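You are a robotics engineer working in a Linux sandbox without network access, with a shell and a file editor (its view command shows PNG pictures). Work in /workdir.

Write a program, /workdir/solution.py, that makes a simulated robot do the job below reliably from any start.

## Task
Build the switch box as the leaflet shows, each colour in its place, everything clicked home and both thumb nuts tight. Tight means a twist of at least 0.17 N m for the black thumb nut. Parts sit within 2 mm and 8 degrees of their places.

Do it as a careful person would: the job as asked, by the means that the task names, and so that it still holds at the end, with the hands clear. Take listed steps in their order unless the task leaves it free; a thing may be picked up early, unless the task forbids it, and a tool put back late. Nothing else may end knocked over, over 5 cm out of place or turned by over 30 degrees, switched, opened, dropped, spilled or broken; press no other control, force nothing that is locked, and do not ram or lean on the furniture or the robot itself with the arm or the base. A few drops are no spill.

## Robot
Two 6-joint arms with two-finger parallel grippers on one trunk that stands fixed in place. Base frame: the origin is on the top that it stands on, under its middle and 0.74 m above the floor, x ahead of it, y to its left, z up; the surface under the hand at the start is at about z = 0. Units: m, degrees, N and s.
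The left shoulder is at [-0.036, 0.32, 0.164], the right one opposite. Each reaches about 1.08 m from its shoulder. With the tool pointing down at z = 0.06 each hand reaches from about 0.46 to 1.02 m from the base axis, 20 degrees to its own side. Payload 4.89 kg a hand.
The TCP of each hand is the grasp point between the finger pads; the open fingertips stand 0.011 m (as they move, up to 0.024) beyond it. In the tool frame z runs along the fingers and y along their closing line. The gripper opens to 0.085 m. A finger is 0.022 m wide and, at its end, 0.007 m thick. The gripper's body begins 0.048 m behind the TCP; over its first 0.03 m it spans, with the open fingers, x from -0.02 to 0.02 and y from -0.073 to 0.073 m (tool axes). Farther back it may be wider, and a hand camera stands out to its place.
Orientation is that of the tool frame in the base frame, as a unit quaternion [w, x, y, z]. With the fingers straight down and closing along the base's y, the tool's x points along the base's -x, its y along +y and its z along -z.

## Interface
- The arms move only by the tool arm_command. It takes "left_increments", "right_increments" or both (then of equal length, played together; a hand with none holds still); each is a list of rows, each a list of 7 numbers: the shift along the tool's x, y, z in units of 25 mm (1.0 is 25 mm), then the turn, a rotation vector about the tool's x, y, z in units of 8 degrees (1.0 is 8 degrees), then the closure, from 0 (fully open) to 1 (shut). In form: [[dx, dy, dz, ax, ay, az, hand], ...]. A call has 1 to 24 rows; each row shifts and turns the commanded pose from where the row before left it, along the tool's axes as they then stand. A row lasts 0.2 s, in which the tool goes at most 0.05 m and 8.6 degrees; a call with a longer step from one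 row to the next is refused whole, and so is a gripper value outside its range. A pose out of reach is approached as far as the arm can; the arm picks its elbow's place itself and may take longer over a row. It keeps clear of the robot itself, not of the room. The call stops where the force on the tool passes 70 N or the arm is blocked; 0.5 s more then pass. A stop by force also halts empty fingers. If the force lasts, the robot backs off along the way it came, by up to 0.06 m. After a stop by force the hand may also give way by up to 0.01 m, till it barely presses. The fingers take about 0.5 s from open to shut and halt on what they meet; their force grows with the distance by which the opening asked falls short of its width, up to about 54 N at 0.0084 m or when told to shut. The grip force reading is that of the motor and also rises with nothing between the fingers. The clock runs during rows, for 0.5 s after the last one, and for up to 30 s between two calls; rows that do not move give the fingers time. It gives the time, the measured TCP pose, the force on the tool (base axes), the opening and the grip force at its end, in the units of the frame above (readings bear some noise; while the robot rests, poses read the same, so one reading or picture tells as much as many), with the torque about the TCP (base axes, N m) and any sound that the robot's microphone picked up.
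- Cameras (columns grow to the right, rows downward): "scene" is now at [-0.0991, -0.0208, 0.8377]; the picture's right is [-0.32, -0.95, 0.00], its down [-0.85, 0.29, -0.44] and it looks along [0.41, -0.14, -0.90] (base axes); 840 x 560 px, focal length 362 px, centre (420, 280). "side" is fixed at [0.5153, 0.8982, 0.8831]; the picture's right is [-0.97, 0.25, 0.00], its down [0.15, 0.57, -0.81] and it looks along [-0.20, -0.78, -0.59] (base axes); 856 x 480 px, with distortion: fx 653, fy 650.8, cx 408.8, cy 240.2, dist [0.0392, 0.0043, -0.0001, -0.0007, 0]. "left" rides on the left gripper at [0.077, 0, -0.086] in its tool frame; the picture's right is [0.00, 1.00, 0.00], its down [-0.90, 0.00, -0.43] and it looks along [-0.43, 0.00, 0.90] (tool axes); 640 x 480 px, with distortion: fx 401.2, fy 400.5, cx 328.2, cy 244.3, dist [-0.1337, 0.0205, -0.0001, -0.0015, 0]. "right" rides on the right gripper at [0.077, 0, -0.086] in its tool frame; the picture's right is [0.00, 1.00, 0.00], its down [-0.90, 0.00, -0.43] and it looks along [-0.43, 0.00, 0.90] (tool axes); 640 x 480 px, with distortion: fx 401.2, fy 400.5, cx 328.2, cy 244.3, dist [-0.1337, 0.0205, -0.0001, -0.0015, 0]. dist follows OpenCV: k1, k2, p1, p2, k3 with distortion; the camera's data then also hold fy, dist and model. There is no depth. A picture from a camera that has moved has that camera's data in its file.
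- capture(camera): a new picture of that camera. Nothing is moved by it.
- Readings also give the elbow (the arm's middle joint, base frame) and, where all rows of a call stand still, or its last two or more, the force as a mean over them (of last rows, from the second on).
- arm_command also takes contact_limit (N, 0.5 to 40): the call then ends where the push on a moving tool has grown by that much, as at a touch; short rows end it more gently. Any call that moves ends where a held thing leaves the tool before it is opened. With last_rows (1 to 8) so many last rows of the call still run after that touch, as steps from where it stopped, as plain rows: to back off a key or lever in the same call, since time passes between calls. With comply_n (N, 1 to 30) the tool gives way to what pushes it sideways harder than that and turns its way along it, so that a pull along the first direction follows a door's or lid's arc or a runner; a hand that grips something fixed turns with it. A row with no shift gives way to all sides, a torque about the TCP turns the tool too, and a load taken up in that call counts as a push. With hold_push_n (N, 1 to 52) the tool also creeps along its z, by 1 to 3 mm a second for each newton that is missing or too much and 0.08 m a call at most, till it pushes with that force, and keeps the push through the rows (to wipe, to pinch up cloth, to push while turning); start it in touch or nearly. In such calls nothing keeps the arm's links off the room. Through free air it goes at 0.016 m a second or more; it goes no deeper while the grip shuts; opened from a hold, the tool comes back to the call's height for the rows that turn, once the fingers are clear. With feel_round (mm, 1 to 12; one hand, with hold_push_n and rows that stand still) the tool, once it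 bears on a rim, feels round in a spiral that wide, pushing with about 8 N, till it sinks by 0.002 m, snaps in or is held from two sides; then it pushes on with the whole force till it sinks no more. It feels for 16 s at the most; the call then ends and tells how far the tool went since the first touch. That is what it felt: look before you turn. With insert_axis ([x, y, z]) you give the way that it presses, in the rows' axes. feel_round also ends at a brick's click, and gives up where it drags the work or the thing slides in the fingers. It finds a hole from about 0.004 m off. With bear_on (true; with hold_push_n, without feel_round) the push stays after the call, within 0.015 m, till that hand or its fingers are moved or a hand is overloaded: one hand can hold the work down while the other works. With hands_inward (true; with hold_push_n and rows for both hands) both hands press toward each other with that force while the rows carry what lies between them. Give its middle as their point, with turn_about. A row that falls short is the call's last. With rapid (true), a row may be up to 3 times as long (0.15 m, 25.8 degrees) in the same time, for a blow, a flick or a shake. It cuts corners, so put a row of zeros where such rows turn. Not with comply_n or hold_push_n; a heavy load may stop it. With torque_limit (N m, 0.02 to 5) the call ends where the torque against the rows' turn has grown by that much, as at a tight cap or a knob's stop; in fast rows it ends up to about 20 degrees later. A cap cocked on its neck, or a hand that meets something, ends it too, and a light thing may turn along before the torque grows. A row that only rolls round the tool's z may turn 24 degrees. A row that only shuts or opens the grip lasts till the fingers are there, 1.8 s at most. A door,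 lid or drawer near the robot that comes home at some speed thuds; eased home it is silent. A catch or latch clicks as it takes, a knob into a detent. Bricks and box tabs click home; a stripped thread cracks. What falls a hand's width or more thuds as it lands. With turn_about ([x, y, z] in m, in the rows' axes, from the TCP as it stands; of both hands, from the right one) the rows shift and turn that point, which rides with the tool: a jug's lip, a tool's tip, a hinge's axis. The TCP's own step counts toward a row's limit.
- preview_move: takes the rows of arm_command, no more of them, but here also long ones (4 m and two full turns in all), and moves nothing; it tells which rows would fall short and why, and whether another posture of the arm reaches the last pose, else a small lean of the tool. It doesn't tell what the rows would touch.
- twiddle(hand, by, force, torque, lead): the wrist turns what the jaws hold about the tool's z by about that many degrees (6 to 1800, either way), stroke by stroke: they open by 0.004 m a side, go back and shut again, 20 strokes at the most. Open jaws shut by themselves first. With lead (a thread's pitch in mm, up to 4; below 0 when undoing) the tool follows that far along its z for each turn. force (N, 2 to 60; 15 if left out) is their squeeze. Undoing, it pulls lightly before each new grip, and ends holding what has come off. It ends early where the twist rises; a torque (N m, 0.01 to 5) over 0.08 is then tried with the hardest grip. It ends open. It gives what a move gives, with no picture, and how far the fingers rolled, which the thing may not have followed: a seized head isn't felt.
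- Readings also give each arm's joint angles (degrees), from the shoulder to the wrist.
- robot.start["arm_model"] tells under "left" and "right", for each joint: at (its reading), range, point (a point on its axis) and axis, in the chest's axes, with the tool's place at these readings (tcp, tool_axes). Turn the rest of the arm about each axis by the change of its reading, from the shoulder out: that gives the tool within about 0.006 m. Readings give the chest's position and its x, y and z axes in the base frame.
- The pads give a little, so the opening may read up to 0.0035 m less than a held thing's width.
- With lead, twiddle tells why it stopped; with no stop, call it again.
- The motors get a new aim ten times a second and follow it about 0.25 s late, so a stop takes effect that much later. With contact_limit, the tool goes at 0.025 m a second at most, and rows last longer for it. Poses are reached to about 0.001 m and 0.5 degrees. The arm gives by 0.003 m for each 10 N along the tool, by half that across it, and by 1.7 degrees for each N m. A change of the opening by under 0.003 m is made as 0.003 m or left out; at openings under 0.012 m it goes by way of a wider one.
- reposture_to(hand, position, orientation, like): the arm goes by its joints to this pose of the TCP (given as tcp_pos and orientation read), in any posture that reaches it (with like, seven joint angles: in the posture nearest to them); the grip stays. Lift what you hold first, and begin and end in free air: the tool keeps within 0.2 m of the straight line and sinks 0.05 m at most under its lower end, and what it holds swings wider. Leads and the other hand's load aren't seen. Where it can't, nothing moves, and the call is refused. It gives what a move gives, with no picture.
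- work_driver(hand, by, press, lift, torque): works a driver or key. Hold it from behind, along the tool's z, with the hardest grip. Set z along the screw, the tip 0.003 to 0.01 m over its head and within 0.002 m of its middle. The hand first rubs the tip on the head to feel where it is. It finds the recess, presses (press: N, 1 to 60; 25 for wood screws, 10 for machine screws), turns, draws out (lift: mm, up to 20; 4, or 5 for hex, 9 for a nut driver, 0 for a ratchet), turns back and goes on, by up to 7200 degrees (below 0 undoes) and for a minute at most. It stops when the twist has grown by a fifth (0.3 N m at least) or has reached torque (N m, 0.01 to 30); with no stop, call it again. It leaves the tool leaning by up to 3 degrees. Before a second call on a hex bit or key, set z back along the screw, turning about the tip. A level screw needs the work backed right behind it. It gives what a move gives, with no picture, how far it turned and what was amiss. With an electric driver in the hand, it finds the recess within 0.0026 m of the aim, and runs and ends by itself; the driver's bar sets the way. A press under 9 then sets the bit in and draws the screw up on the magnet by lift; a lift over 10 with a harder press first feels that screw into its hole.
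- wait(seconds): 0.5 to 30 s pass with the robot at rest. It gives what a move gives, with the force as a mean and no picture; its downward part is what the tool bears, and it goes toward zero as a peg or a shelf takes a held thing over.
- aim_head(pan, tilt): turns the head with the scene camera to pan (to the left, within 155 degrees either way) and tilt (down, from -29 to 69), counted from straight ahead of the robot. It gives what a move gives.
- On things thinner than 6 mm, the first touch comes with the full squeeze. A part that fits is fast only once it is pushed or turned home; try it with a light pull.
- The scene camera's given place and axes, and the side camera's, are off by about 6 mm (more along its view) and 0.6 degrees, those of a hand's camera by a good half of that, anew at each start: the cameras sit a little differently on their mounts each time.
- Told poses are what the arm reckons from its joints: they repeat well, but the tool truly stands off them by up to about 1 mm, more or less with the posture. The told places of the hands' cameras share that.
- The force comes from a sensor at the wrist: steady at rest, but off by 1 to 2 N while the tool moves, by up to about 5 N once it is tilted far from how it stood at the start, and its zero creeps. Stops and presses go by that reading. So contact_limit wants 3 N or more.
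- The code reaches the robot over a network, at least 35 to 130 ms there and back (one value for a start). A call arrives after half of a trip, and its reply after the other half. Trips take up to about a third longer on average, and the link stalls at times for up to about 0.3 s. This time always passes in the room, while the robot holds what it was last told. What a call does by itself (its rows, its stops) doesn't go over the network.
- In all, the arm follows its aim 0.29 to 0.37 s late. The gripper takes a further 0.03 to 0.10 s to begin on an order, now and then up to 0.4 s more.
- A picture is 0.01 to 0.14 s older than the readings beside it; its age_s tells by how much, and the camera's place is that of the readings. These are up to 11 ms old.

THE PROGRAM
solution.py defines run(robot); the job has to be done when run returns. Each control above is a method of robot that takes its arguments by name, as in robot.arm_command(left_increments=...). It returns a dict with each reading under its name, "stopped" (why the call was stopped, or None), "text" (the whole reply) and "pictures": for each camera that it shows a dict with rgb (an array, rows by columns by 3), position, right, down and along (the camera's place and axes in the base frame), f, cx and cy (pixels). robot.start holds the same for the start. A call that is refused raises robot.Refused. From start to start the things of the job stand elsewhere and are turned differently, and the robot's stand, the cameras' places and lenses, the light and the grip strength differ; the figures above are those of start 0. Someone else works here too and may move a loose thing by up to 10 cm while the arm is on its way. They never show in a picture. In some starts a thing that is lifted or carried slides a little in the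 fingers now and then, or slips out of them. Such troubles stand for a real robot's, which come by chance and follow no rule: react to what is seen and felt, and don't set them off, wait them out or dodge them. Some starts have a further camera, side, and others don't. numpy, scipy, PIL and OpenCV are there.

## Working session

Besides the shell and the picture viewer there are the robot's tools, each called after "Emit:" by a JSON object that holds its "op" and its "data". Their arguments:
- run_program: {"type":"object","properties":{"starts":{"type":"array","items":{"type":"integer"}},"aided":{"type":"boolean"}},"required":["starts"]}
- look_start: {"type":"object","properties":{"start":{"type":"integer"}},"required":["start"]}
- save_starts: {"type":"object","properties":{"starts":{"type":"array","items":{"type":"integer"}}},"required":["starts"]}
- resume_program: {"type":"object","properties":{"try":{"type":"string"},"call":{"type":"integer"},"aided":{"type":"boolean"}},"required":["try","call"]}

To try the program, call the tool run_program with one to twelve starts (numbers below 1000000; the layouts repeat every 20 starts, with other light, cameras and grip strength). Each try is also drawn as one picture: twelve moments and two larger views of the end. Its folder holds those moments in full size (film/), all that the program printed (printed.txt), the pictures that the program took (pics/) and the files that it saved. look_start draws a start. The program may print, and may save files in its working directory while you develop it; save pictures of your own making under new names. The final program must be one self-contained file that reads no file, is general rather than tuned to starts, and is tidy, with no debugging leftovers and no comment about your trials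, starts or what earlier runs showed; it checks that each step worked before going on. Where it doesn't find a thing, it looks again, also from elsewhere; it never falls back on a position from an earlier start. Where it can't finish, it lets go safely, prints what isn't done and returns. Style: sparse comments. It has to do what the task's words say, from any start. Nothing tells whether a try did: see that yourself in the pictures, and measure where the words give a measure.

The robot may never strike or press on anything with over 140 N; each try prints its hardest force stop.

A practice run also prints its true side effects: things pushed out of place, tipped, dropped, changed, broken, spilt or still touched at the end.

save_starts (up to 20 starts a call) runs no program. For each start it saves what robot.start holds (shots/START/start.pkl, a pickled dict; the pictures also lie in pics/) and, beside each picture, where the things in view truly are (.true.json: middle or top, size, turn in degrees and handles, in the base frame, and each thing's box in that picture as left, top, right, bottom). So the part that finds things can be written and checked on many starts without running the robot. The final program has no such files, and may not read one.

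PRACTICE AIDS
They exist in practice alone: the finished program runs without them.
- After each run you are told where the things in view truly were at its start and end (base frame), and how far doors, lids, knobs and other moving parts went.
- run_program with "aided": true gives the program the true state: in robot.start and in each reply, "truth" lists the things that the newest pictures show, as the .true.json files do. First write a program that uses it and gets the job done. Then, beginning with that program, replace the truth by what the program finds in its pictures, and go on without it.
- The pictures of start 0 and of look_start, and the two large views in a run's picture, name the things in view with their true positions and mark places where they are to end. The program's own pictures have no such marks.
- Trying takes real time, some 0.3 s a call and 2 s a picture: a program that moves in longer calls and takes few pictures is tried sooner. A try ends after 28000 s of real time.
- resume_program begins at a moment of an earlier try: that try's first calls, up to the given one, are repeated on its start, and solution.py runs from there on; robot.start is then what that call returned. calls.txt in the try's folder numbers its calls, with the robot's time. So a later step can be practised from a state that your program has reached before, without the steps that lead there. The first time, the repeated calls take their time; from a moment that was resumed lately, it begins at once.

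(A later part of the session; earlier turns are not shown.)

```bash
cd /workdir && sed -n 860,1300p solution.py
```

```text
# How the arm gives under load: each joint in rad per N m, the tool in m per N.
JOINT_GIVE, ALONG_GIVE, ACROSS_GIVE = np.repeat([0.00025, 0.002], 3), 0.0003, 0.00015


class Hand:
    """One arm: its commanded pose, its grip and its camera."""

    def __init__(self, cell, name):
        start = cell.robot.start
        self.cell, self.name = cell, name
        self.linkage = Linkage(start['arm_model'][name], np.array(start['chest position']))
        self.aim = self.pose
        self.opening = min(self.width, 0.085)
        self.load, self.span, self.zero = None, 0.0, np.zeros(3)
        self.mount, self.mat = MOUNT, None
        self.barred = []

    def read(self, what):
        return np.array(self.cell.last[f'{self.name}_{what}'], float)

    @property
    def pose(self):
        return frame(Rotation.from_quat(np.roll(self.read('orientation'), -1)).as_matrix(), self.read('tcp_pos'))

    @property
    def width(self):
        return float(self.read('grip_width'))

    @property
    def force(self):
        return self.read('wrist_force')

    @property
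    def joints(self):
        return self.read('joint angles')[[0, 1, 3, 4, 5, 6]]

    @property
    def eye(self):
        return (self.pose @ self.mount)[:3, 3]

    @property
    def other(self):
        return next(hand for hand in self.cell.hands if hand is not self)

    def balks_at(self, T):
        """Whether the arm has lately failed to get to a pose like this."""
        return any(norm((T - pose)[:3, 3]) < 0.02 and angle(T[:3, :3], pose[:3, :3]) < 12 for pose in self.barred)

    def body(self):
        own = gripper(self.width)
        return own + self.load.shape.boxes.at(self.load.grip) if self.load else own

    def take(self, thing, T):
        """Count the thing at T as held by this hand."""
        self.other.load = None if self.other.load is thing else self.other.load
        self.load, self.span, thing.grip = thing, self.width, inv(self.pose) @ T

    def leave(self):
        """Count the load as standing where it is now."""
        if self.load:
            self.load.T, self.load.grip, self.load = self.pose @ self.load.grip, None, None

    def follow(self, poses, **options):
        """Play one row for each pose; returns why it was stopped, if it was."""
        closure = float(np.clip(1 - self.opening / 0.085, 0, 1))
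        for first in range(0, len(poses), 24):
            chain = [self.aim, *poses[first:first + 24]]
            rows = [increment(a, b) + [closure] for a, b in zip(chain, chain[1:])]
            stopped = self.cell.call('arm_command', **{self.name + '_increments': rows}, **options)
            if norm((self.pose - chain[-1])[:3, 3]) > 0.006 + 0.0005 * norm(self.force):
                stopped = stopped or 'it fell short'
            self.aim = self.pose if stopped else chain[-1]
            for hand in self.cell.hands:
                if hand.load and hand.width < 0.0015:
                    hand.leave()
                    raise Trouble('it slipped out of the fingers')
            if stopped:
                return stopped
        return None

    def line(self, T, step=0.04, rest=0, **options):
        return self.follow(between(self.aim, T, step) + [T] * rest, **options)

    def rise(self, by, step=0.04, **options):
        return self.line(moved(self.aim, by * Z), step, **options)

    def rest(self, rows=2, **options):
        return self.follow([self.aim] * rows, **options)

    def settle(self, T, **options):
        """Go to T, counting from where the hand is measured to be."""
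        self.aim = self.pose
        return self.line(T, **options)

    def push(self, change):
        """Shift the aim so that the force on the tool changes by so much while it is held in place."""
        q, z = self.joints, self.pose[:3, 2]
        T = self.linkage.forward(q)
        levers = (self.linkage.forward(q + 0.01 * np.eye(6)) - T)[:, :3, 3] / np.radians(0.01)
        bent = self.linkage.forward(q - np.degrees(JOINT_GIVE * (levers @ change))) @ inv(T)
        return self.line(moved(bent @ self.aim, -ACROSS_GIVE * change - (ALONG_GIVE - ACROSS_GIVE) * (change @ z) * z), 0.002)

    def grip(self, opening):
        self.opening = opening
        self.rest(1)
        return self.width

    def screens(self, q, width):
        """The parts of the robot that may block this hand's camera."""
        out = gripper(width).grown(0.001).at(self.linkage.forward(q)) + gripper(self.other.width).at(self.other.pose) + MAST[3:]
        for hand, posture, links in ((self, q, 6), (self.other, self.other.joints, 9)):
            places, radii, link = hand.linkage.balls(posture)
            out += Boxes(places, np.tile(np.eye(3), (len(radii), 1, 1)), np.outer(radii.clip(0, 0.075), [0.85] * 3))[link < links]
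        return out

    def picture(self):
        self.cell.call('capture', camera=self.name)
        view = View(self.cell.last['pictures'][self.name], self.pose @ self.mount)
        view.hand, view.tool, view.width = self, self.pose, self.width
        own = gripper(self.width).grown(0.001).at(self.pose)
        view.screens = own + self.screens(self.joints, self.width)[len(own):]
        view.mat = view.mat if self.mat is None else self.mat
        return view

    def calibrate(self, views):
        """Find how the camera sits on its mount from the fingertips in its pictures."""
        sights = []
        for view in views:
            h, t = view.width / 2 / MM, tip(view.width) / MM
            knuckles = Boxes.spans([[-13, 8, k * (h + 0.6), k * (h + 20), t - 50, t - 36] for k in (-1, 1)])
            view.T = MOUNT
            sights.append((view, pads(view.width), np.eye(4), gripper(view.width)[4:].grown(-0.002) + knuckles))
        best = 0.0
        for shift in 0.0015 * np.r_[[0 * X], np.eye(3), -np.eye(3)]:
            T, share = fit(sights, frame(p=shift), (2.5, 2.5, 3.5, 0.35, 0.35, 0.35), 28, reaches=(3, 2.5, 2, 1.5, 1, 1, 1))
            if share > best:
                best, self.mount = share, inv(T) @ MOUNT
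            if best > 0.75:
                break
        self.mat = mat_colour(views)
        for view in views:
            view.T, view.mat = view.tool @ self.mount, self.mat
        return best


def increment(Ta, Tb):
    step = inv(Ta) @ Tb
    return [float(v) for v in (*step[:3, 3] / 0.025, *np.degrees(logm(step[:3, :3])) / 8)]


def between(Ta, Tb, step=0.04):
    spin = logm(Ta[:3, :3].T @ Tb[:3, :3])
    shift = Tb[:3, 3] - Ta[:3, 3]
    n = max(1, int(np.ceil(max(norm(shift) / step, np.degrees(norm(spin)) / 8) - 1e-6)))
    return [frame(Ta[:3, :3] @ expm(spin * k / n), Ta[:3, 3] + shift * k / n) for k in range(1, n + 1)]


def strung(corners, step):
    return np.concatenate([np.linspace(a, b, int(abs(b - a).max() / step) + 2) for a, b in zip(corners, corners[1:])])


def effort(q, start):
    return norm((q - start) * [1.5, 1.5, 1, 0.7, 0.7, 0.4])


PARKED = np.array([[swing, lean, bend, lean + bend, 90, 0] for swing in (-70, -105, -45, -20, 5, 30, 55, 85)
                   for lean, bend in ((-38, 96), (-30, 108), (-12, 104), (-12, 70)) if swing < 60 or lean < -20], float)


class Cell:
    """Both arms and what stands round them."""

    def __init__(self, robot):
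        self.robot, self.last = robot, robot.start
        self.hands = [Hand(self, 'left'), Hand(self, 'right')]
        self.furniture = Boxes.spans([[400, 700, -900, 900, 0, 145], [480, 700, -400, 900, 0, 270], [660, 900, -1500, 1500, 0, 1500]])
        self.things = []
        self.random = np.random.default_rng(1)
        self.snapped, self.setbacks = False, 0

    def call(self, name, **arguments):
        try:
            reply = getattr(self.robot, name)(**arguments)
        except self.robot.Refused as refusal:
            raise Trouble(f'{name} was refused: {refusal}') from None
        self.last = {**self.last, **reply}
        self.snapped |= any(word in line for line in reply['text'].splitlines() if line.startswith('heard') for word in ('snap', 'click'))
        return reply.get('stopped')

    def unbar(self):
        for hand in self.hands:
            hand.barred = []

    def clutter(self, *skip):
        """The boxes of all things that are not in a hand."""
        return sum((t.shape.boxes.at(t.T) for t in self.things if t.T is not None and t.grip is None and t not in skip), Boxes())

    def obstacles(self, *skip):
        return self.furniture + self.clutter(*skip)

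    def arm_gap(self, hand, q, body, room):
        """Spare room of the links and of the hand against the robot's own parts, for each posture."""
        places, radii, link = hand.linkage.balls(q)
        T = hand.linkage.forward(q)
        tall = room[room.c[:, 2] + room.reach()[:, 2] > 0.04] + BLANKET + MAST
        gap = (tall.distance(places[:, link > 2]) - radii[link > 2]).min(1) - 0.012
        gap = np.minimum(gap, body.room(T, MAST) - 0.008)
        for near, far in ((link < 4, link > 5), (link == 5, link == 8)):
            apart = norm(places[:, near, None] - places[:, None, far]) - radii[near, None] - radii[far]
            gap = np.minimum(gap, apart.min((1, 2)) - 0.008)
        local = (places[:, link < 6] - T[:, None, :3, 3]) @ T[:, :3, :3]
        return np.minimum(gap, (body.distance(local) - radii[link < 6]).min(1) - 0.016)

    def mutual_gap(self, hand, q, body, still, still_body, hands=True):
        """Spare room against the other arm in the posture still."""
        places, radii, _ = hand.linkage.balls(q)
        theirs = hand.other.linkage.balls(still)[0]
        their_boxes = still_body.at(hand.other.linkage.forward(still))
        T = hand.linkage.forward(q)
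        local = (theirs - T[:, None, :3, 3]) @ T[:, :3, :3]
        gap = (norm(places[:, :, None] - theirs) - radii[:, None] - radii).min((1, 2)) - 0.025
        gap = np.minimum(gap, (their_boxes.distance(places) - radii).min(1) - 0.015)
        gap = np.minimum(gap, (body.distance(local) - radii).min(1) - 0.015)
        return np.minimum(gap, body.room(T, their_boxes) - 0.012) if hands else gap

    def free(self, hand, q, body, room, still=None):
        """Spare room for travelling through these postures."""
        gap = np.minimum(body.room(hand.linkage.forward(q), room + BLANKET) - 0.012, self.arm_gap(hand, q, body, room))
        return gap if still is None else np.minimum(gap, self.mutual_gap(hand, q, body, still, hand.other.body()))

    def route(self, hand, goal, body, tries):
        """Postures that lead to the goal without coming nearer to anything than the ends are."""
        start, room, still = hand.joints, self.obstacles(), hand.other.joints
        ends = np.minimum(self.free(hand, np.array([start, goal]), body, room, still), 0) - 0.001

        def passable(corners):
            for step in (12, 2):
                q = strung(corners, step)
                fade = [np.clip(1.5 - abs(q - end).max(1) / 10, 0, 1) for end in (start, goal)]
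                if (self.free(hand, q, body, room, still) < np.minimum(ends[0] * fade[0], ends[1] * fade[1])).any():
                    return False
            return True

        def raised(q, up, back=0.0):
            return hand.linkage.inverse(moved(backed(hand.linkage.forward(q), back), up * Z))

        middle = (start + goal) / 2
        for vias in ([], [raised(middle, 0.05)], [raised(start, 0, 0.05), raised(goal, 0, 0.05)], [raised(middle, 0.15)],
                     [raised(start, 0.08, 0.04), raised(goal, 0.08, 0.04)]):
            if np.isfinite(vias).all() and passable([start, *vias, goal]):
                return [*vias, goal]
        trees = [[start]], [[goal]]
        for k in range(tries):
            grown, other = trees[k % 2], trees[1 - k % 2]
            branch = grown[self.random.integers(len(grown))]
            q = raised(branch[-1] + self.random.normal(size=6) * [15, 15, 15, 15, 10, 25] - [0, 8, 0, 0, 0, 0], 0)
            if np.isfinite(q).all() and passable([branch[-1], q]):
                grown.append([*branch, q])
                nearest = min(other, key=lambda twig: effort(twig[-1], q))
                if passable([q, nearest[-1]]):
                    return [*grown[-1], *nearest[::-1]][::-1 if k % 2 else 1][1:]
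        return None

    def drive(self, hand, corners, rest=0):
        """Follow a path of postures with rows of the longest allowed length; tells whether the hand got there."""
        path = hand.linkage.forward(strung([hand.joints, *corners], 0.25))
        rows, last = [], hand.aim
        for before, now in zip(path, path[1:]):
            if norm(now[:3, 3] - last[:3, 3]) > 0.047 or angle(now[:3, :3], last[:3, :3]) > 8.3:
                rows.append(before)
                last = before
        hand.follow(rows + [path[-1]] * (1 + rest))
        if norm(hand.pose[:3, 3] - hand.aim[:3, 3]) > 0.002 or angle(hand.pose[:3, :3], hand.aim[:3, :3]) > 1:
            hand.rest()
            hand.aim = hand.pose
        arrived = norm(hand.pose[:3, 3] - path[-1, :3, 3]) < 0.005 and angle(hand.pose[:3, :3], path[-1, :3, :3]) < 2
        if not arrived:
            self.unwind(hand)
        return arrived

    def unwind(self, hand):
        """Take the roomiest posture close by, so that the robot's own guard lets the arm move again."""
        steps = self.random.normal(size=(200, 6)) * [2, 2, 2, 5, 5, 5]
        gaps = [self.free(hand, hand.joints + k * steps, hand.body(), self.obstacles(), hand.other.joints) for k in (0.25, 0.5, 1)]
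        ends = hand.linkage.forward(hand.joints + steps)
        hand.line(ends[np.argmax(np.sum(gaps, 0) - np.isnan(hand.linkage.inverse(ends)[:, 0]))], 0.02, contact_limit=8)

    def step_aside(self, hand, postures, body, needs=(0.05, 0.01, -0.012)):
        """Move this arm out of the way of the other one's postures."""
        start = hand.joints
        spots = sorted(PARKED + [0, 0, 0, 0, 0, np.clip(start[5], -150, 150)], key=lambda q: effort(q, start))
        gaps = np.array([self.mutual_gap(hand.other, postures, body, q, hand.body(), False) for q in spots])
        gaps = np.where(gaps > gaps.max(0) - 0.002, 1, gaps).min(1)
        for need in needs:
            for q in [q for q, gap in zip(spots, gaps) if gap > need][:3]:
                if corners := self.route(hand, q, hand.body(), 60):
                    return self.drive(hand, corners)
        return False

    def make_room(self, hand, postures, body):
        """Get the other arm clear of these postures; tells whether it is."""
        other = hand.other
        return self.mutual_gap(hand, postures, body, other.joints, other.body()).min() > 0.005 or self.step_aside(other, postures, body)

    def travel(self, hand, T, opening=None, then=(), rest=0, together=False):
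        """Go to T by a clear way; unless they work together, the other arm makes room, also for the poses that come then."""
        postures = hand.linkage.inverse(np.array([T, *then]))
        if not np.isfinite(postures).all():
            raise Trouble('out of reach')
        body = hand.body() if opening is None else hand.body() + gripper(opening)
        if not together and not self.make_room(hand, postures, body):
            self.step_aside(hand, PARKED[:24], hand.other.body())
            self.make_room(hand, postures, body)
        for attempt in range(3):
            if corners := self.route(hand, postures[0], body, 160 if attempt or together else 6):
                hand.opening = hand.opening if opening is None else opening
                if self.drive(hand, corners, rest):
                    return
            elif not together:
                self.step_aside(hand.other, np.r_[strung([hand.joints, postures[0]], 8), postures], body, (0.05 + 0.07 * attempt, 0.01, -0.012))
        hand.barred.append(T)
        raise Trouble('no clear way')

    def draw_back(self, hand):
        """Leave close quarters along the fingers or straight up."""
        body, room, still = hand.body(), self.obstacles(), hand.other.joints
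        if self.free(hand, hand.joints[None], body, room, still)[0] < 0:
            ways = np.array([backed(hand.pose, 0.05), moved(hand.pose, 0.05 * Z)])
            ways = ways[np.isfinite(hand.linkage.inverse(ways)[:, 0]) & (ways[:, 2, 3] > hand.pose[2, 3] - 0.02)]
            if len(ways):
                hand.line(ways[0], 0.01, contact_limit=12)

    def park(self):
        for hand in self.hands:
            self.draw_back(hand)
        for hand in self.hands:
            self.step_aside(hand, hand.other.joints[None], hand.other.body())


# ---------------------------------------------------------------- looking

SURVEY = {'left': [(0.42, 0.12), (0.47, 0.4), (0.22, 0.25), (0.15, 0.05), (0.33, -0.05), (0.14, -0.17), (0.3, -0.27)],
          'right': [(0.15, -0.62), (0.35, -0.6), (0.53, -0.42), (0.27, -0.45), (0.13, -0.27), (0.32, -0.22), (0.52, -0.17)]}
SHIFTED = (6, 6, 1, 0.3, 0.3, 3)
RING = np.array([turn(Z, a) @ X for a in range(0, 360, 30)] + [0 * X])


class Bench(Cell):
    """The things of the job and where they are."""

    def __init__(self, robot):
        super().__init__(robot)
        self.chassis, self.cover, self.tray = Thing('chassis', CHASSIS), Thing('cover', COVER, seat=(0, 0, PLATE)), Thing('tray', TRAY)
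        self.chassis.placed = True
        self.parts = make_parts()
        self.things = [self.chassis, self.cover, self.tray, *self.parts]
        self.mat = None

    @property
    def base(self):
        """What the next part goes onto."""
        return self.cover if self.cover.placed else self.chassis

    def set_base(self, T):
        box = T @ inv(self.base.seat)
        for thing in self.things:
            if thing.placed or thing.entered:
                thing.T = box @ thing.seat

    def home(self, thing):
        return self.chassis.T @ thing.seat

    def stands(self):
        return [t for t in (self.tray, self.chassis, self.cover) if t.T is not None and t.grip is None]

    def loose(self):
        return [part for part in self.parts if not (part.placed or part.entered) and part.grip is None]

    def look(self, hand, points, distance, ways=None, costs=0.0, opening=None, then=(), beside=()):
        """A picture of the points from the handiest of many viewpoints, from above unless ways are given.

        Then are the poses that this hand takes next; beside those that the other one takes meanwhile.
        """
        if ways is None:
            ways = unit(Z + self.random.normal(size=(600, 3)) * self.random.uniform(0.02, 0.3, (600, 1)))
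            costs = 4 * slant(ways, Z)
        sight = hand.mount[:3, :3] @ unit([0, -0.2, 1])
        R = axes(self.random.normal(size=ways.shape), -ways) @ axes(Y, sight).T
        eyes = points.mean(0) + distance * ways
        T = frame(R, eyes - R @ hand.mount[:3, 3])
        q = hand.linkage.inverse(T)
        costs = costs + effort(q, hand.linkage.inverse(then[0]) if len(then) else hand.joints)
        order = np.argsort(costs)[:np.isfinite(costs).sum()]
        width = hand.width if opening is None else opening
        body, room, good = hand.body() + gripper(width), self.obstacles(), []
        stills = [hand.other.linkage.inverse(pose) for pose in beside]
        if not stills:
            ends = hand.linkage.inverse(np.array([T[order[0]], *then])) if len(order) else hand.joints[None]
            stills = [max(PARKED[::4], key=lambda still: self.mutual_gap(hand, ends, body, still, hand.other.body()).sum())]
        for first in range(0, len(order), 60):
            some = order[first:first + 60]
            gap = self.free(hand, q[some], body, room)
            for still in stills:
                gap = np.minimum(gap, self.mutual_gap(hand, q[some], body, still, hand.other.body()))
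            good += list(some[gap > 0.003])
            if len(good) >= 25:
                break
        tall = room[room.c[:, 2] + room.reach()[:, 2] > points[:, 2].max() + 0.005]
        good = sorted(good[:25], key=lambda k: costs[k] + 300 * (hand.screens(q[k], width) + tall).hide(eyes[k], points).mean())
        for k in good[:3]:
            loads = [h.load for h in self.hands]
            try:
                self.travel(hand, T[k], opening, then, 1, together=len(beside) > 0)
                return hand.picture()
            except Trouble:
                if loads != [h.load for h in self.hands]:
                    raise
        return None

    def overlook(self, spot, distance=0.4):
        """A wide picture of a spot, by an empty hand if one gets there."""
        for hand in sorted(self.hands, key=lambda h: (h.load is not None, abs(norm(spot[:2] - h.linkage.base[:2]) - 0.5))):
            self.step_aside(hand.other, hand.joints[None], hand.body(), (0.15, 0.05))
            if view := self.look(hand, spot * [1, 1, 0] + 0.1 * RING, distance, opening=None if hand.load else 0.085):
                return view
        raise Trouble('no view')

    def survey(self):
        """Pictures of the whole bench."""
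        views = []
        for hand in self.hands:
            clear = np.array([[10, 0, 100, 100, 90, 0], [60, 30, 70, 100, 90, 0]], float)
            if hand.other.joints[0] > -40:
                self.step_aside(hand.other, clear, hand.body(), (0.2, 0.1, 0.0))
            own = [self.look(hand, np.array([x, y, 0]) + 0.12 * RING, 0.42, opening=None if hand.load else opening)
                   for (x, y), opening in zip(SURVEY[hand.name], itertools.cycle((0.085, 0.05, 0.085, 0.02)))]
            own = [view for view in own if view]
            if hand.mat is None:
                hand.calibrate(own[:5])
            for view in own:
                view.T, view.mat = view.tool @ hand.mount, hand.mat
```

```bash
cd /workdir && sed -n 1300,1724p solution.py
```

```text
                view.T, view.mat = view.tool @ hand.mount, hand.mat
            views += own
        return views

    def find_stands(self, views):
        fitted = sum((part.shape.boxes.at(inv(self.base.seat) @ part.seat) for part in self.parts[5 * self.cover.placed:] if part.placed), Boxes())
        searches = [(self.chassis, 0.008, range(0, 180, 5), 0.7), (self.cover, DECK * MM, range(0, 180, 5), 0.7),
                    (self.tray, FOAM * MM, range(0, 180, 6), 0.3)]
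        for thing, height, yaws, left in searches[self.cover.placed:]:
            if thing.grip is None:
                merit, T = find_large(thing.shape, views, height, yaws, high=(0.7, left), z=thing.placed * thing.seat[2, 3],
                                      riders=fitted if thing is self.base else Boxes(), known=thing.T)
                if merit > 0.3 and thing is self.base:
                    self.set_base(T)
                elif merit > 0.3:
                    thing.T = T

    def furnish(self, views):
        """Boxes for the wall, the leaflet and whatever else stands at the back; also where the mat is."""
        self.mat = Chart(views, (0, -0.8), (0.8, 0.7), 0.005, 0.0)
        merit, sheet = find_large(LEAFLET, views, 0, range(-12, 13, 3), (0.35, -0.5), pattern=Shape([('grey', block(0, 60, -210, 210, 0, 1))]))
        if merit < 0.25:
            return
        points = self.mat.points
        clear = ndimage.binary_opening(self.mat.clear > 0.4, np.ones((3, 3)))
        wall = np.percentile((clear * points[..., 0]).max(0), 90) / MM
        known = (abs(apply(inv(sheet), points)[..., 1]) < 0.22) | (floor(self.stands(), points, 0.02) > 0)
        taken = ndimage.binary_opening(~clear & ~known, np.ones((9, 9))) & (points[..., 0] > 0.52)
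        fronts = np.where(taken, points[..., 0], 1).min(0) / MM
        rows = [[fronts[k:k + 4].min() - 5, 1000, y - 5, y + 20, 0, 140] for k in range(0, len(fronts), 4) for y in [points[0, k, 1] / MM]]
        rows = [row for row in rows if row[0] < wall] + [[wall, 1000, -1500, 1500, 0, 1500], [400, 1000, 550, 1500, 0, 280],
                                                         [400, 1000, -1500, -800, 0, 280], [0, 400, 470, 1500, 0, 35]]
        slope = frame(turn(Y, np.degrees(np.arctan2(149, 257))))
        self.furniture = (Boxes.spans(rows) + Boxes.spans([-2, 120, -214, 214, 0, 300]).at(sheet @ slope)
                          + Boxes.spans([145, 300, -214, 214, 0, 260]).at(sheet))

    def trim_furniture(self, thing):
        """The furniture reaches no farther forward than a thing that lies against it."""
        depth = -thing.shape.boxes.at(thing.T).gaps(self.furniture).min()
        if 0 < depth < 0.012:
            self.furniture.c[abs(self.furniture.c[:, 1] - thing.centre[1]) < self.furniture.reach()[:, 1] + 0.06, 0] += depth

    def discount(self, view):
        """Mark the edges of the tray and the box in a picture, so that they do not pass for those of a part."""
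        view.trust, trust = None, np.ones(view.rgb.shape[:2], np.float32)
        for stand in self.stands():
            T, share = fit([(view, stand.shape, np.eye(4), view.screens)], stand.T, (2, 2, 1, 0.2, 0.2, 1), 6, reaches=(2, 1))
            for x, y in 16 * view.project(apply(T, outline(view, stand.shape, T, view.screens)[0])) if share > 0.5 else ():
                cv2.circle(trust, (int(x), int(y)), 32, 0.25, cv2.FILLED, shift=4)
        view.trust = trust

    def spot_parts(self, parts, views, low, high, pitch, least=0.0, aloft=False):
        """Search an area for these parts; each takes its best candidate that no better one has claimed."""
        for view in views:
            self.discount(view)
        stands = [t for t in self.stands() if aloft or t is self.tray]
        chart = Chart(views, low, high, pitch, lambda p: floor(stands, p, 0.004) + 0.01)
        cells = np.moveaxis((chart.points[..., :2] - self.mat.low) / self.mat.pitch, -1, 0)
        where = ndimage.map_coordinates(cv2.blur(self.mat.clear, (13, 13)), cells, order=0) > 0.3
        where |= floor(self.stands(), chart.points, 0.01) > 0
        where &= floor([t for t in self.stands() if t not in stands], chart.points, 0.002) == 0
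        found, by_shape = [], {}
        for part in parts:
            if part.shape not in by_shape:
                count = 8 if part.kind in ('nut', 'relay', 'meter') else 5
                by_shape[part.shape] = candidates(part, views, chart, stands, where, count, least)
            found += [(merit * part.credit(T), T, part) for merit, T in by_shape[part.shape]]
        taken, spotted = self.clutter(*parts, self.tray), {}
        for merit, T, part in sorted(found, key=lambda f: -f[0]):
            boxes = part.shape.boxes.at(T)
            if part not in spotted and boxes.gaps(taken).min() > -0.0035:
                spotted[part] = merit, T
                taken += boxes
        return spotted

    def take_stock(self, thorough=False):
        """Look over the whole bench and find all that is still loose."""
        views = self.survey()
        self.find_stands(views)
        if self.chassis.T is None or self.cover.T is None:
            raise Trouble('the chassis or the cover is not in sight')
        if self.mat is None:
            self.furnish(views)
        spotted = self.spot_parts(self.loose(), views, (0, -0.72), (0.68, 0.46), 0.002, 0.0 if thorough else 0.9, thorough)
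        for part in self.loose():
            merit, T = spotted.get(part, (0, None))
            part.T = T if merit > (0.03 if thorough else 0.12) else None

    def locate(self, thing, views, reach, least):
        """Find a thing within reach of where it was; tells whether it is there."""
        low, high = thing.centre[:2] - reach, thing.centre[:2] + reach
        if thing is self.cover:
            merit, T = find_large(COVER, views, DECK * MM, range(0, 180, 5), low - 0.15, high + 0.15)
        else:
            merit, T = self.spot_parts([thing], views, low, high, 0.001 if reach < 0.06 else 0.0015, aloft=True).get(thing, (0, None))
            home, clutter = self.home(thing), self.clutter(thing, self.tray)
            seated = [moved(home, up * MM * Z) for up in (1, 4, 8) if norm((home[:3, 3] - thing.centre)[:2]) < reach]
            again = [refine(views, thing.shape, guess, LOOSE, clutter) for guess in (thing.T, *seated)]
            merit, T = max([(merit, T)] + [(0.9 * rating * thing.credit(pose), pose) for rating, pose in again], key=lambda f: f[0])
        if merit > least:
            thing.T = T
            thing.surface(views[0].eye)
        return merit > least

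    def sight(self, hand, thing, then=(), earlier=()):
        """A close picture in which a thing is found again, or None."""
        view = self.look(hand, thing.centre + thing.shape.radius * RING, 0.2 + 0.8 * thing.shape.radius, opening=0.085, then=then)
        least = 0.3 if self.setbacks < 3 else 0.2
        if not (view and (self.locate(thing, [view, *earlier], 0.03, least) or self.locate(thing, [view], 0.13, least))):
            return None
        if reads_backward([view], thing.kind, thing.T):
            thing.T = thing.T @ frame(turn(Z, 180))
        self.trim_furniture(thing)
        for other in self.loose() if thing.pushed or thing.misses else ():
            if other is not thing and other.T is not None and norm(other.centre - thing.centre) < 0.08:
                self.locate(other, [view], 0.05, 0.35)
        return view

    def search(self, thing):
        """Look for a thing that is not where it was, first from above that place and then everywhere."""
        if thing.T is not None:
            view = self.overlook(thing.centre)
            if self.tray.T is not None and norm(thing.centre - self.tray.centre) < 0.15:
                merit, T = find_large(TRAY, [view], FOAM * MM, range(0, 180, 6), self.tray.centre[:2] - 0.25, self.tray.centre[:2] + 0.25)
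                self.tray.T = T if merit > 0.5 else self.tray.T
            T, share = self.register(view, SHIFTED)
            if share > 0.55 and norm(thing.centre - self.base.centre) < 0.2:
                self.set_base(T)
            if self.locate(thing, [view], 0.16, 0.04) and self.sight(view.hand, thing):
                return
        self.take_stock(thorough=True)
        if thing.T is None:
            raise Trouble('it is not in sight')

    def register(self, view, spread=(2, 2, 1.5, 0.3, 0.3, 1)):
        """The pose of the base as this picture has it, and the share of its edges met."""
        screens = view.screens + self.clutter(self.chassis, self.base, *[p for p in self.parts[:5] if self.cover.placed])
        screens = sum((hand.body().at(hand.pose)[len(gripper(0)):] for hand in self.hands), screens)
        wide = int(2 + spread[0] / norm(view.eye - self.base.centre))
        return fit([(view, self.base.shape, np.eye(4), screens)], self.base.T, spread, wide)

    def track(self, view):
        """Keep up with the box, which slides a little under each push and may have been moved."""
        T, share = self.register(view, SHIFTED)
        if share < 0.45:
            views = [view, self.overlook(self.base.centre)]
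            self.find_stands(views)
            raise Trouble('the box is not where it was')
        self.set_base(T)


# ---------------------------------------------------------------- choosing grips

# For setting each kind in: the closing line, the width there, the height of the fingertips on the thing, how far
# above its seat it meets the rim and how far above it the fingers have to let go (mm).
Fit = collections.namedtuple('Fit', 'across width tips entry stop')
FITS = {'fuse': Fit(X, 4.9, 6.8, 6.4, 0), 'relay': Fit(Y, 15, 12.5, 7.3, 0), 'cover': Fit(Y, 56, 36, 13.2, 0),
        'nut': Fit(Y, 24.7, 7, 10.8, 4), 'meter': Fit(Y, 28.9, -2.5, 17.3, 3.5), 'rocker': Fit(Y, 20.9, -4, 14, 5),
        'lamp': Fit(Y, 10.7, 3.2, 17.1, 0)}
Pick = collections.namedtuple('Pick', 'hand grip width opening')


def spins(thing, step=90):
    """The turns that leave a thing as it is."""
    return [frame(turn(Z, a)) for a in (range(0, 360, step) if thing.round else [0])]


def final_grips(thing, step=90):
    """Poses of a thing in the tool frame from which it can be set in."""
    way = FITS[thing.kind]
    tools = [frame(axes(k * way.across, -Z), (way.tips * MM + tip(way.width * MM)) * Z) for k in ((1,) if thing.round else (1, -1))]
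    return [inv(spin @ tool) for spin in spins(thing, step) for tool in tools]


def squared(thing, T, line):
    """The same pose of a round thing, with its y axis as near to the line as can be."""
    return frame(axes(line + 1e-6 * T[:3, 1], T[:3, 2]), T[:3, 3]) if thing.round else T


def centred(thing, grip):
    """A grip as flat pads force it: square to the closing line and in its middle."""
    grip = squared(thing, grip, Y)
    line = grip[:3, np.argmax(abs(grip[1, :3]))]
    R = expm(cross(line * np.sign(line[1]), Y)) @ grip[:3, :3]
    return frame(R, apply(grip, thing.shape.middle) * [1, 0, 1] - R @ thing.shape.middle)


def pinch(thing, R, tips):
    """Width and bearing area for pads with axes R whose ends lie at tips, all in the thing's frame."""
    k = np.argmax(abs(R[:, 1]))
    if k == 2:
        off = (thing.shape.middle - tips) @ R
        inside = np.minimum(0.011 - abs(off[:, 0]), -off[:, 2])
        return np.full(len(tips), thing.shape.size[2].round(4)), np.clip(inside, 0, 0.005) * 0.005
    boxes = thing.shape.boxes
    boxes = boxes[boxes.h.min(1) > 0.0006]
    pitch, low, high = thing.shape.radius / 40, thing.shape.points.min(0), thing.shape.points.max(0)
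    u, z = np.meshgrid(np.arange(low[1 - k], high[1 - k], pitch), np.arange(low[2], high[2], pitch))
    u, z = u.reshape(-1, 1), z.reshape(-1, 1)
    half = np.sqrt(np.maximum(boxes.h[:, k] ** 2 - thing.round * u ** 2, 0))
    thick = 2 * (half * (abs(u - boxes.c[:, 1 - k]) < boxes.h[:, 1 - k]) * (abs(z - boxes.c[:, 2]) < boxes.h[:, 2])).max(1)
    points = (u * np.eye(3)[1 - k] + z * Z)[thick > 0] @ R
    thick, tips = thick[thick > 0], tips @ R
    inside = np.minimum(0.011 - abs(points[:, 0] - tips[:, :1]), tips[:, 2:] - points[:, 2])
    width = (thick * (inside > -0.001)).max(1)
    return width.round(4), ((inside > 0.0003) & (thick > width[:, None] - 0.0003)).sum(1) * pitch ** 2


def room_between(thing, grips, width, final):
    """Room between the hands while one takes the thing from the other, for each grip of the giver."""
    span = FITS[thing.kind].width * MM
    taker = (gripper(span) + gripper(span + 0.01)).at([backed(inv(final), by) for by in (0, 0.03, 0.06)])
    return (gripper(width) + gripper(width + 0.01)).room(inv(grips), taker, 0.003)


class Planner(Bench):
    """Which hand takes a thing, how, and where the hands meet."""

    def reachable(self, hand, T, body, room, tight=False):
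        """Whether the arm can come to T along the tool's axis, whatever the other arm has to do for it."""
        poses = np.array([T, backed(T, 0.05)])
        q = hand.linkage.inverse(poses)
        return bool(np.isfinite(q).all() and not any(map(hand.balks_at, poses)) and self.arm_gap(hand, q, body, room).min() > -0.004
                    and any(self.mutual_gap(hand, q, body, still, gripper(0.05)).min() > -0.005 - 0.009 * tight for still in PARKED[::4]))

    def seat_pose(self, hand, thing, grip):
        """The tool pose that brings a thing in this grip home, or None."""
        way, room = FITS[thing.kind], self.obstacles(thing)
        body = gripper(way.width * MM) + gripper(way.width * MM + 0.004)
        T = self.home(thing) @ np.array(spins(thing, 30 if thing.kind == 'nut' else 90)) @ inv(grip)
        gaps = (gripper(way.width * MM + 0.004)[:6] + body.grown(-0.003)).room(moved(T, (way.stop + 1) * MM * Z), room, 0.003)
        q = hand.linkage.inverse(T)
        costs = effort(q, hand.joints) + (thing.kind == 'nut') * 2 * abs(q[:, 5]) - 1e5 * gaps
        for k in np.argsort(costs)[:np.isfinite(costs).sum()]:
            if gaps[k] > -0.001 and all(self.reachable(hand, moved(T[k], up * Z), body, room) for up in (0, 0.04)):
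                return T[k]
        return None

    def suits(self, hand, thing, leeway=0):
        """Whether the thing can be set in as this hand holds it, with so many mm of leeway."""
        way, tool = FITS[thing.kind], inv(thing.grip)
        ends = apply(tool, [(k * 0.011, 0, tip(way.width * MM)) for k in (-1, 1)]) / MM
        return (slant(tool[:3, 2], -Z) < 15 + 3 * leeway and abs(hand.width / MM - way.width) < 3.6 and abs(tool[:3, 1] @ way.across) > 0.98
                and -5 - leeway < ends[:, 2].min() - way.tips < 3.5 + leeway and self.seat_pose(hand, thing, thing.grip) is not None)

    def choose(self, thing, grips, widths, scores, tight=False):
        """Of these grips those that a hand can take where the thing lies, the best first."""
        room, scores = self.obstacles(thing), scores + 0.15 * self.setbacks * self.random.normal(size=len(scores))
        solid, T = room.widened(0.001) + TABLE, thing.T @ inv(grips)
        options = []
        for width in set(widths):
            which = np.flatnonzero(widths == width)
            for spare, bonus in ((0.025 if width > 0.05 else 0.011, 0), (0.005, -0.5))[tight:]:
                body = gripper(width) + gripper(min(width + spare, 0.085))
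                gaps = np.minimum(body.room(T[which], solid, 0.001), body.room(backed(T[which], 0.02), solid, 0.001))
                near = body.room(T[which], room, 0.006)
                for hand in self.hands:
                    q = hand.linkage.inverse(T[which])
                    costs = effort(q, hand.joints) / 400 + 3 * np.maximum(0.35 - norm(T[which, :2, 3] - hand.linkage.base[:2]), 0)
                    options += [(scores[k] + bonus + 30 * n - cost, Pick(hand, grips[k], width, min(width + spare, 0.085)))
                                for k, gap, n, cost in zip(which, gaps, near, costs) if gap > 0.0002 and np.isfinite(cost)]
                which = which[gaps <= 0.0002]
                if not len(which):
                    break
        failed = collections.Counter()
        for _, pick in sorted(options, key=lambda option: -option[0]):
            key = pick.hand, pick.grip[:3, :3].round(2).tobytes()
            if failed[key] < 3 and self.reachable(pick.hand, thing.T @ inv(pick.grip), gripper(pick.opening), room, tight):
                yield pick
            failed[key] += 1

    def side_grips(self, thing, tilt, lines=(X, Y)):
        """Grips from above for a thing as it lies, tilted so far about the closing line; with their widths and areas."""
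        T = thing.T
        up, lowest = T[2, :3], thing.lowest
        out = []
        for line, lean in itertools.product(lines, {tilt, -tilt}):
            if abs(line @ up) < 0.6:
                R = turn(line, lean) @ axes(cross(up, line), line)[:, [1, 2, 0]]
                R = R if R[:, 2] @ up < 0 else R * [-1, 1, -1]
                offsets = np.arange(-1, 1, 0.04) * (thing.shape.radius + 0.006)
                tips = thing.shape.middle + offsets[:, None] * R[:, 0]
                spare = apply(T, tips)[:, 2] - lowest - 0.0004 - abs(up @ R) @ (0.011, 0.0075 + thing.shape.size @ line / 2, 0)
                backs = np.array([0, 1, 2.5, 5, 8, 12, 16]) * MM * max(1, thing.shape.radius / 0.04)
                tips = (tips + (spare / -(up @ R[:, 2]) - backs[:, None])[..., None] * R[:, 2]).reshape(-1, 3)
                width, area = pinch(thing, R, tips)
                depth = tips @ R[:, 2] - (thing.shape.points @ R[:, 2]).min()
                good = (area > 7e-6) & (width < 0.07) & (depth < 0.036)
                tools = frame(R, tips[good] - tip(width[good])[:, None] * R[:, 2])
                out += [(inv(tools @ frame(turn(Z, roll))), width[good], area[good]) for roll in (0, 180)]
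        return [np.concatenate(column) for column in zip(*out)] if out else (np.zeros((0, 4, 4)), np.zeros(0), np.zeros(0))

    def plan(self, thing, steepest=30):
        """A pick that leads to the seat at once or by way of the other hand."""
        if thing.round:
            thing.T = squared(thing, thing.T, cross(Z, thing.T[:3, 2]))
        if thing.T[2, 2] > 0.75:
            depths = (0.0035, 0) if thing.kind in ('fuse', 'relay') else (0,)
            finals = np.array([moved(grip, -depth * Z) for grip in final_grips(thing, 15) for depth in depths])
            scores = -abs((thing.T @ inv(finals))[:, 2, 1]) - 200 * finals[:, 2, 3]
            for pick in self.choose(thing, finals, np.full(len(finals), FITS[thing.kind].width * MM), scores):
                if self.seat_pose(pick.hand, thing, pick.grip) is not None:
                    return pick
        for tilt in range(0, steepest + 1, 15) if thing is not self.cover else ():
            grips, widths, areas = self.side_grips(thing, tilt)
            gaps = np.full(len(grips), -1.0)
            for width, final in itertools.product(set(widths), final_grips(thing)):
                gaps[widths == width] = np.maximum(gaps[widths == width], room_between(thing, grips[widths == width], width, final))
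            good = gaps > 0.0012
            for pick in itertools.islice(self.choose(thing, grips[good], widths[good], (np.log(areas) + 150 * gaps)[good]), 9):
                if self.meeting(pick.hand, thing, pick.grip, pick.width):
                    return pick
        return None

    def any_pick(self, thing):
        """The best pick there is: failing a planned one, a firm one for moving the thing elsewhere."""
        if pick := self.plan(thing):
            return pick
        ways = [(X, Y), (Z,)][:1 + (thing.kind != 'rocker')]
        for lines, tilt in itertools.product(ways, (0, 15, 30, 45)):
            grips, widths, areas = self.side_grips(thing, tilt, lines)
            for pick in self.choose(thing, grips, widths, np.log(areas) - 30 * abs(grips[:, 0] @ [*thing.shape.middle, 1])):
                return pick
        # Beside the foot of an arm, the robot's own guard lets only fingers in that lean far out.
        feet = [hand.linkage.base for hand in self.hands if norm((hand.linkage.base - thing.centre)[:2]) < 0.15]
        for foot, tilt, lines in itertools.product(feet, (55, 45), ways):
            grips, widths, areas = self.side_grips(thing, tilt, lines)
            for pick in self.choose(thing, grips, widths, np.log(areas) + 400 * norm((thing.T @ inv(grips))[:, :2, 3] - foot[:2]), True):
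                return pick
        return None

    def meeting(self, giver, thing, grip, width, least=0.0011):
        """Where the other hand can take over: the giver's pose and the taker's grip, or None."""
        taker, room = giver.other, self.obstacles(thing)
        held, empty = gripper(width + 0.01), gripper(FITS[thing.kind].width * MM + 0.012)
        options = []
        for final in final_grips(thing):
            gap = room_between(thing, grip[None], width, final)[0]
            if gap > least and self.seat_pose(taker, thing, final) is not None:
                relative = grip @ inv(final)
                toward = -giver.linkage.side * Y + self.random.normal(size=(2000, 3)) * [0.5, 0, 0.2]
                R = axes(self.random.normal(size=toward.shape), toward) @ axes(X + 0.37 * Y, Z - relative[:3, 2] + 1e-3 * Y).T
                places = self.random.uniform((0.18, -0.25, 0.09), (0.42, 0.25, 0.3), toward.shape)
                T = frame(R, places - R @ grip[:3, 3])
                mine, theirs, back = giver.linkage.inverse(T), taker.linkage.inverse(T @ relative), taker.linkage.inverse(backed(T @ relative, 0.06))
                costs = (effort(mine, giver.joints) + effort(back, taker.joints) + 0 * theirs[:, 0] + 1000 * places[:, 2] - 3e4 * gap
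                         + 200 * np.maximum(T[:, 2, 2], (T @ relative)[:, 2, 2]) + 150 * over(self.chassis, places, 0.04))
                options += [(costs[k], T[k], final, mine[k], np.array([theirs[k], back[k]])) for k in np.flatnonzero(np.isfinite(costs))]
        options.sort(key=lambda option: option[0])
        for first in range(0, min(len(options), 480), 40):
            some = options[first:first + 40]
            for (_, T, final, mine, theirs), gap in zip(some, self.free(giver, np.array([option[3] for option in some]), held, room)):
                if gap > 0 and self.free(taker, theirs, empty, room).min() > 0 and self.mutual_gap(taker, theirs, empty, mine, held, False).min() > 0:
                    return T, final
        return None

    def handy_at(self, thing, T):
        """Whether a thing could be picked straight from above if it lay at T."""
        before, thing.T = thing.T, T
        pick, thing.T = self.plan(thing, 0), before
        return pick is not None

    def resting_places(self, hand, thing):
        """Tool poses that stand the held thing on a clear spot of the mat, in one of its steady stances if that can be."""
        room, body = self.obstacles(), gripper(min(hand.width + 0.012, 0.085))
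        spots = self.mat.points[ndimage.binary_erosion(self.mat.clear > 0.4, np.ones((9, 9)))]
        spots = spots[self.random.integers(len(spots), size=500)]
        spots = spots[np.argsort(norm(spots - (0.32, 0, 0)) - 4 * np.minimum(room.distance(spots) - thing.shape.radius, 0.05))[:20]]
        wrist = -thing.grip[2, :3]
        ups = [max((spin[:3, :3] @ stance[2] for spin in spins(thing, 10)), key=wrist.dot) for stance, _, _ in thing.stances] or [Z]
        for up in [up for up in ups if slant(up, wrist) < 55] + [thing.T[2, :3]]:
            for x, y, _ in spots:
                stance = axes(X + 0.37 * Y + 0.2 * Z, up).T
                T = np.array([thing.resting(turn(Z, yaw) @ stance, x, y, 0) for yaw in range(0, 360, 30)]) @ inv(thing.grip)
                sunk = max(-body.room(T[0], TABLE)[0], 0)
                T = moved(T, sunk * Z)
                costs = effort(hand.linkage.inverse(T), hand.joints) + np.where(hand.body().room(T, room) > 0.008, 0, np.nan)
                if sunk < 0.004:
                    yield from itertools.islice((T[k] for k in np.argsort(costs)[:np.isfinite(costs).sum()] if self.reachable(hand, T[k], body, room)), 1)

    def shifts(self, thing, fixed, loose):
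        """Where a thing might be slid to, the best way first; a push on its pins would jam it."""
        boxes, room = thing.shape.boxes, fixed + loose
        core = boxes[boxes.h.min(1) > 0.0009].grown(-0.0009)
        along = heading(min(self.stands(), key=lambda stand: norm(stand.centre - thing.centre)).T)
        shifts = np.array([length * turn(Z, along + a) @ X for length in (0.03, 0.06, 0.09) for a in range(0, 360, 15)])
        path = moved(thing.T, shifts * np.linspace(0.1, 1, 10)[:, None, None] + 0.001 * Z)
        jam, shove = (np.maximum(-core.room(path, boxes).reshape(10, -1).min(0), 0) for boxes in (fixed, loose))
        ends = thing.centre + shifts
        space = np.minimum(room[room.c[:, 2] + room.reach()[:, 2] > thing.centre[2]].distance(ends), 0.06)
        jam += 0.002 * (unit(shifts) @ thing.T[:3, 2] > 0.6)
        costs = 0.3 * norm(shifts) - space + np.maximum(0.16 - norm(ends[:, :2]), 0) + 30 * jam + 5 * shove
        order = np.argsort(costs + 0.01 * min(thing.pushed, 2) * self.random.normal(size=len(costs)))
        handy = sorted(order[:6], key=lambda k: jam[k] > 0 or not self.handy_at(thing, moved(thing.T, shifts[k])))
        return shifts[[*handy, *order[6:]]]

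    def pushes(self, thing):
        """Ways to slide a thing into the open with shut fingertips behind it: hand, pose and shift."""
        room, points, tips = self.obstacles(thing), apply(thing.T, thing.shape.points), gripper(0)[:4]
        fixed = self.obstacles(*[part for part in self.parts if not part.placed]) + MAST
        loose = self.clutter(thing, *self.stands(), *[part for part in self.parts if part.placed])
        own = thing.shape.boxes.at(thing.T)
        for shift in self.shifts(thing, fixed, loose):
            way = unit(shift)
            rear = thing.centre - way * ((thing.centre - points) @ way).max()
            poses, costs = [], []
            for yaw, skew, tilt in itertools.product(range(0, 360, 90), (0, 15, -15), (0, 15, -15, 30, -30)):
                R = axes(cross(Z, way), Z) @ turn(Z, yaw + skew) @ DOWN @ turn(Y, tilt)
                for back, aside, sink in itertools.product((0.011, 0.016, 0.021), np.arange(-3, 4) * 0.003, (0.005, 0)):
                    spot = rear - back * way + aside * cross(Z, way)
                    spot[2] = max(thing.centre[2] - sink, points[:, 2].min() + 0.001) + 0.011 * abs(R[2, 0])
                    poses.append(frame(R, spot - tip(0) * R[:, 2]))
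                    costs.append(abs(aside) - sink + 1e-4 * abs(skew) + 3e-4 * abs(tilt))
            T, costs = np.array(poses), np.array(costs)
            good = (tips.room(T, room + own, 0.003) > 0.0005) & (tips.room(moved(T, way * 0.024), own, 0.003) < -0.002)
            T, costs = T[good], costs[good]
            for share in np.linspace(0, 1, 7):
                gaps = gripper(0).room(moved(T, share * (shift + 0.01 * way)), fixed if share else room + own, 0.004)
                T, costs = T[gaps > 0.0005], (costs - gaps / 2)[gaps > 0.0005]
            for k, hand in itertools.product(np.argsort(costs)[:12], self.hands):
                if all(self.reachable(hand, pose, gripper(0), room) for pose in (T[k], moved(T[k], shift))):
                    yield hand, T[k], shift


# ---------------------------------------------------------------- the job
```

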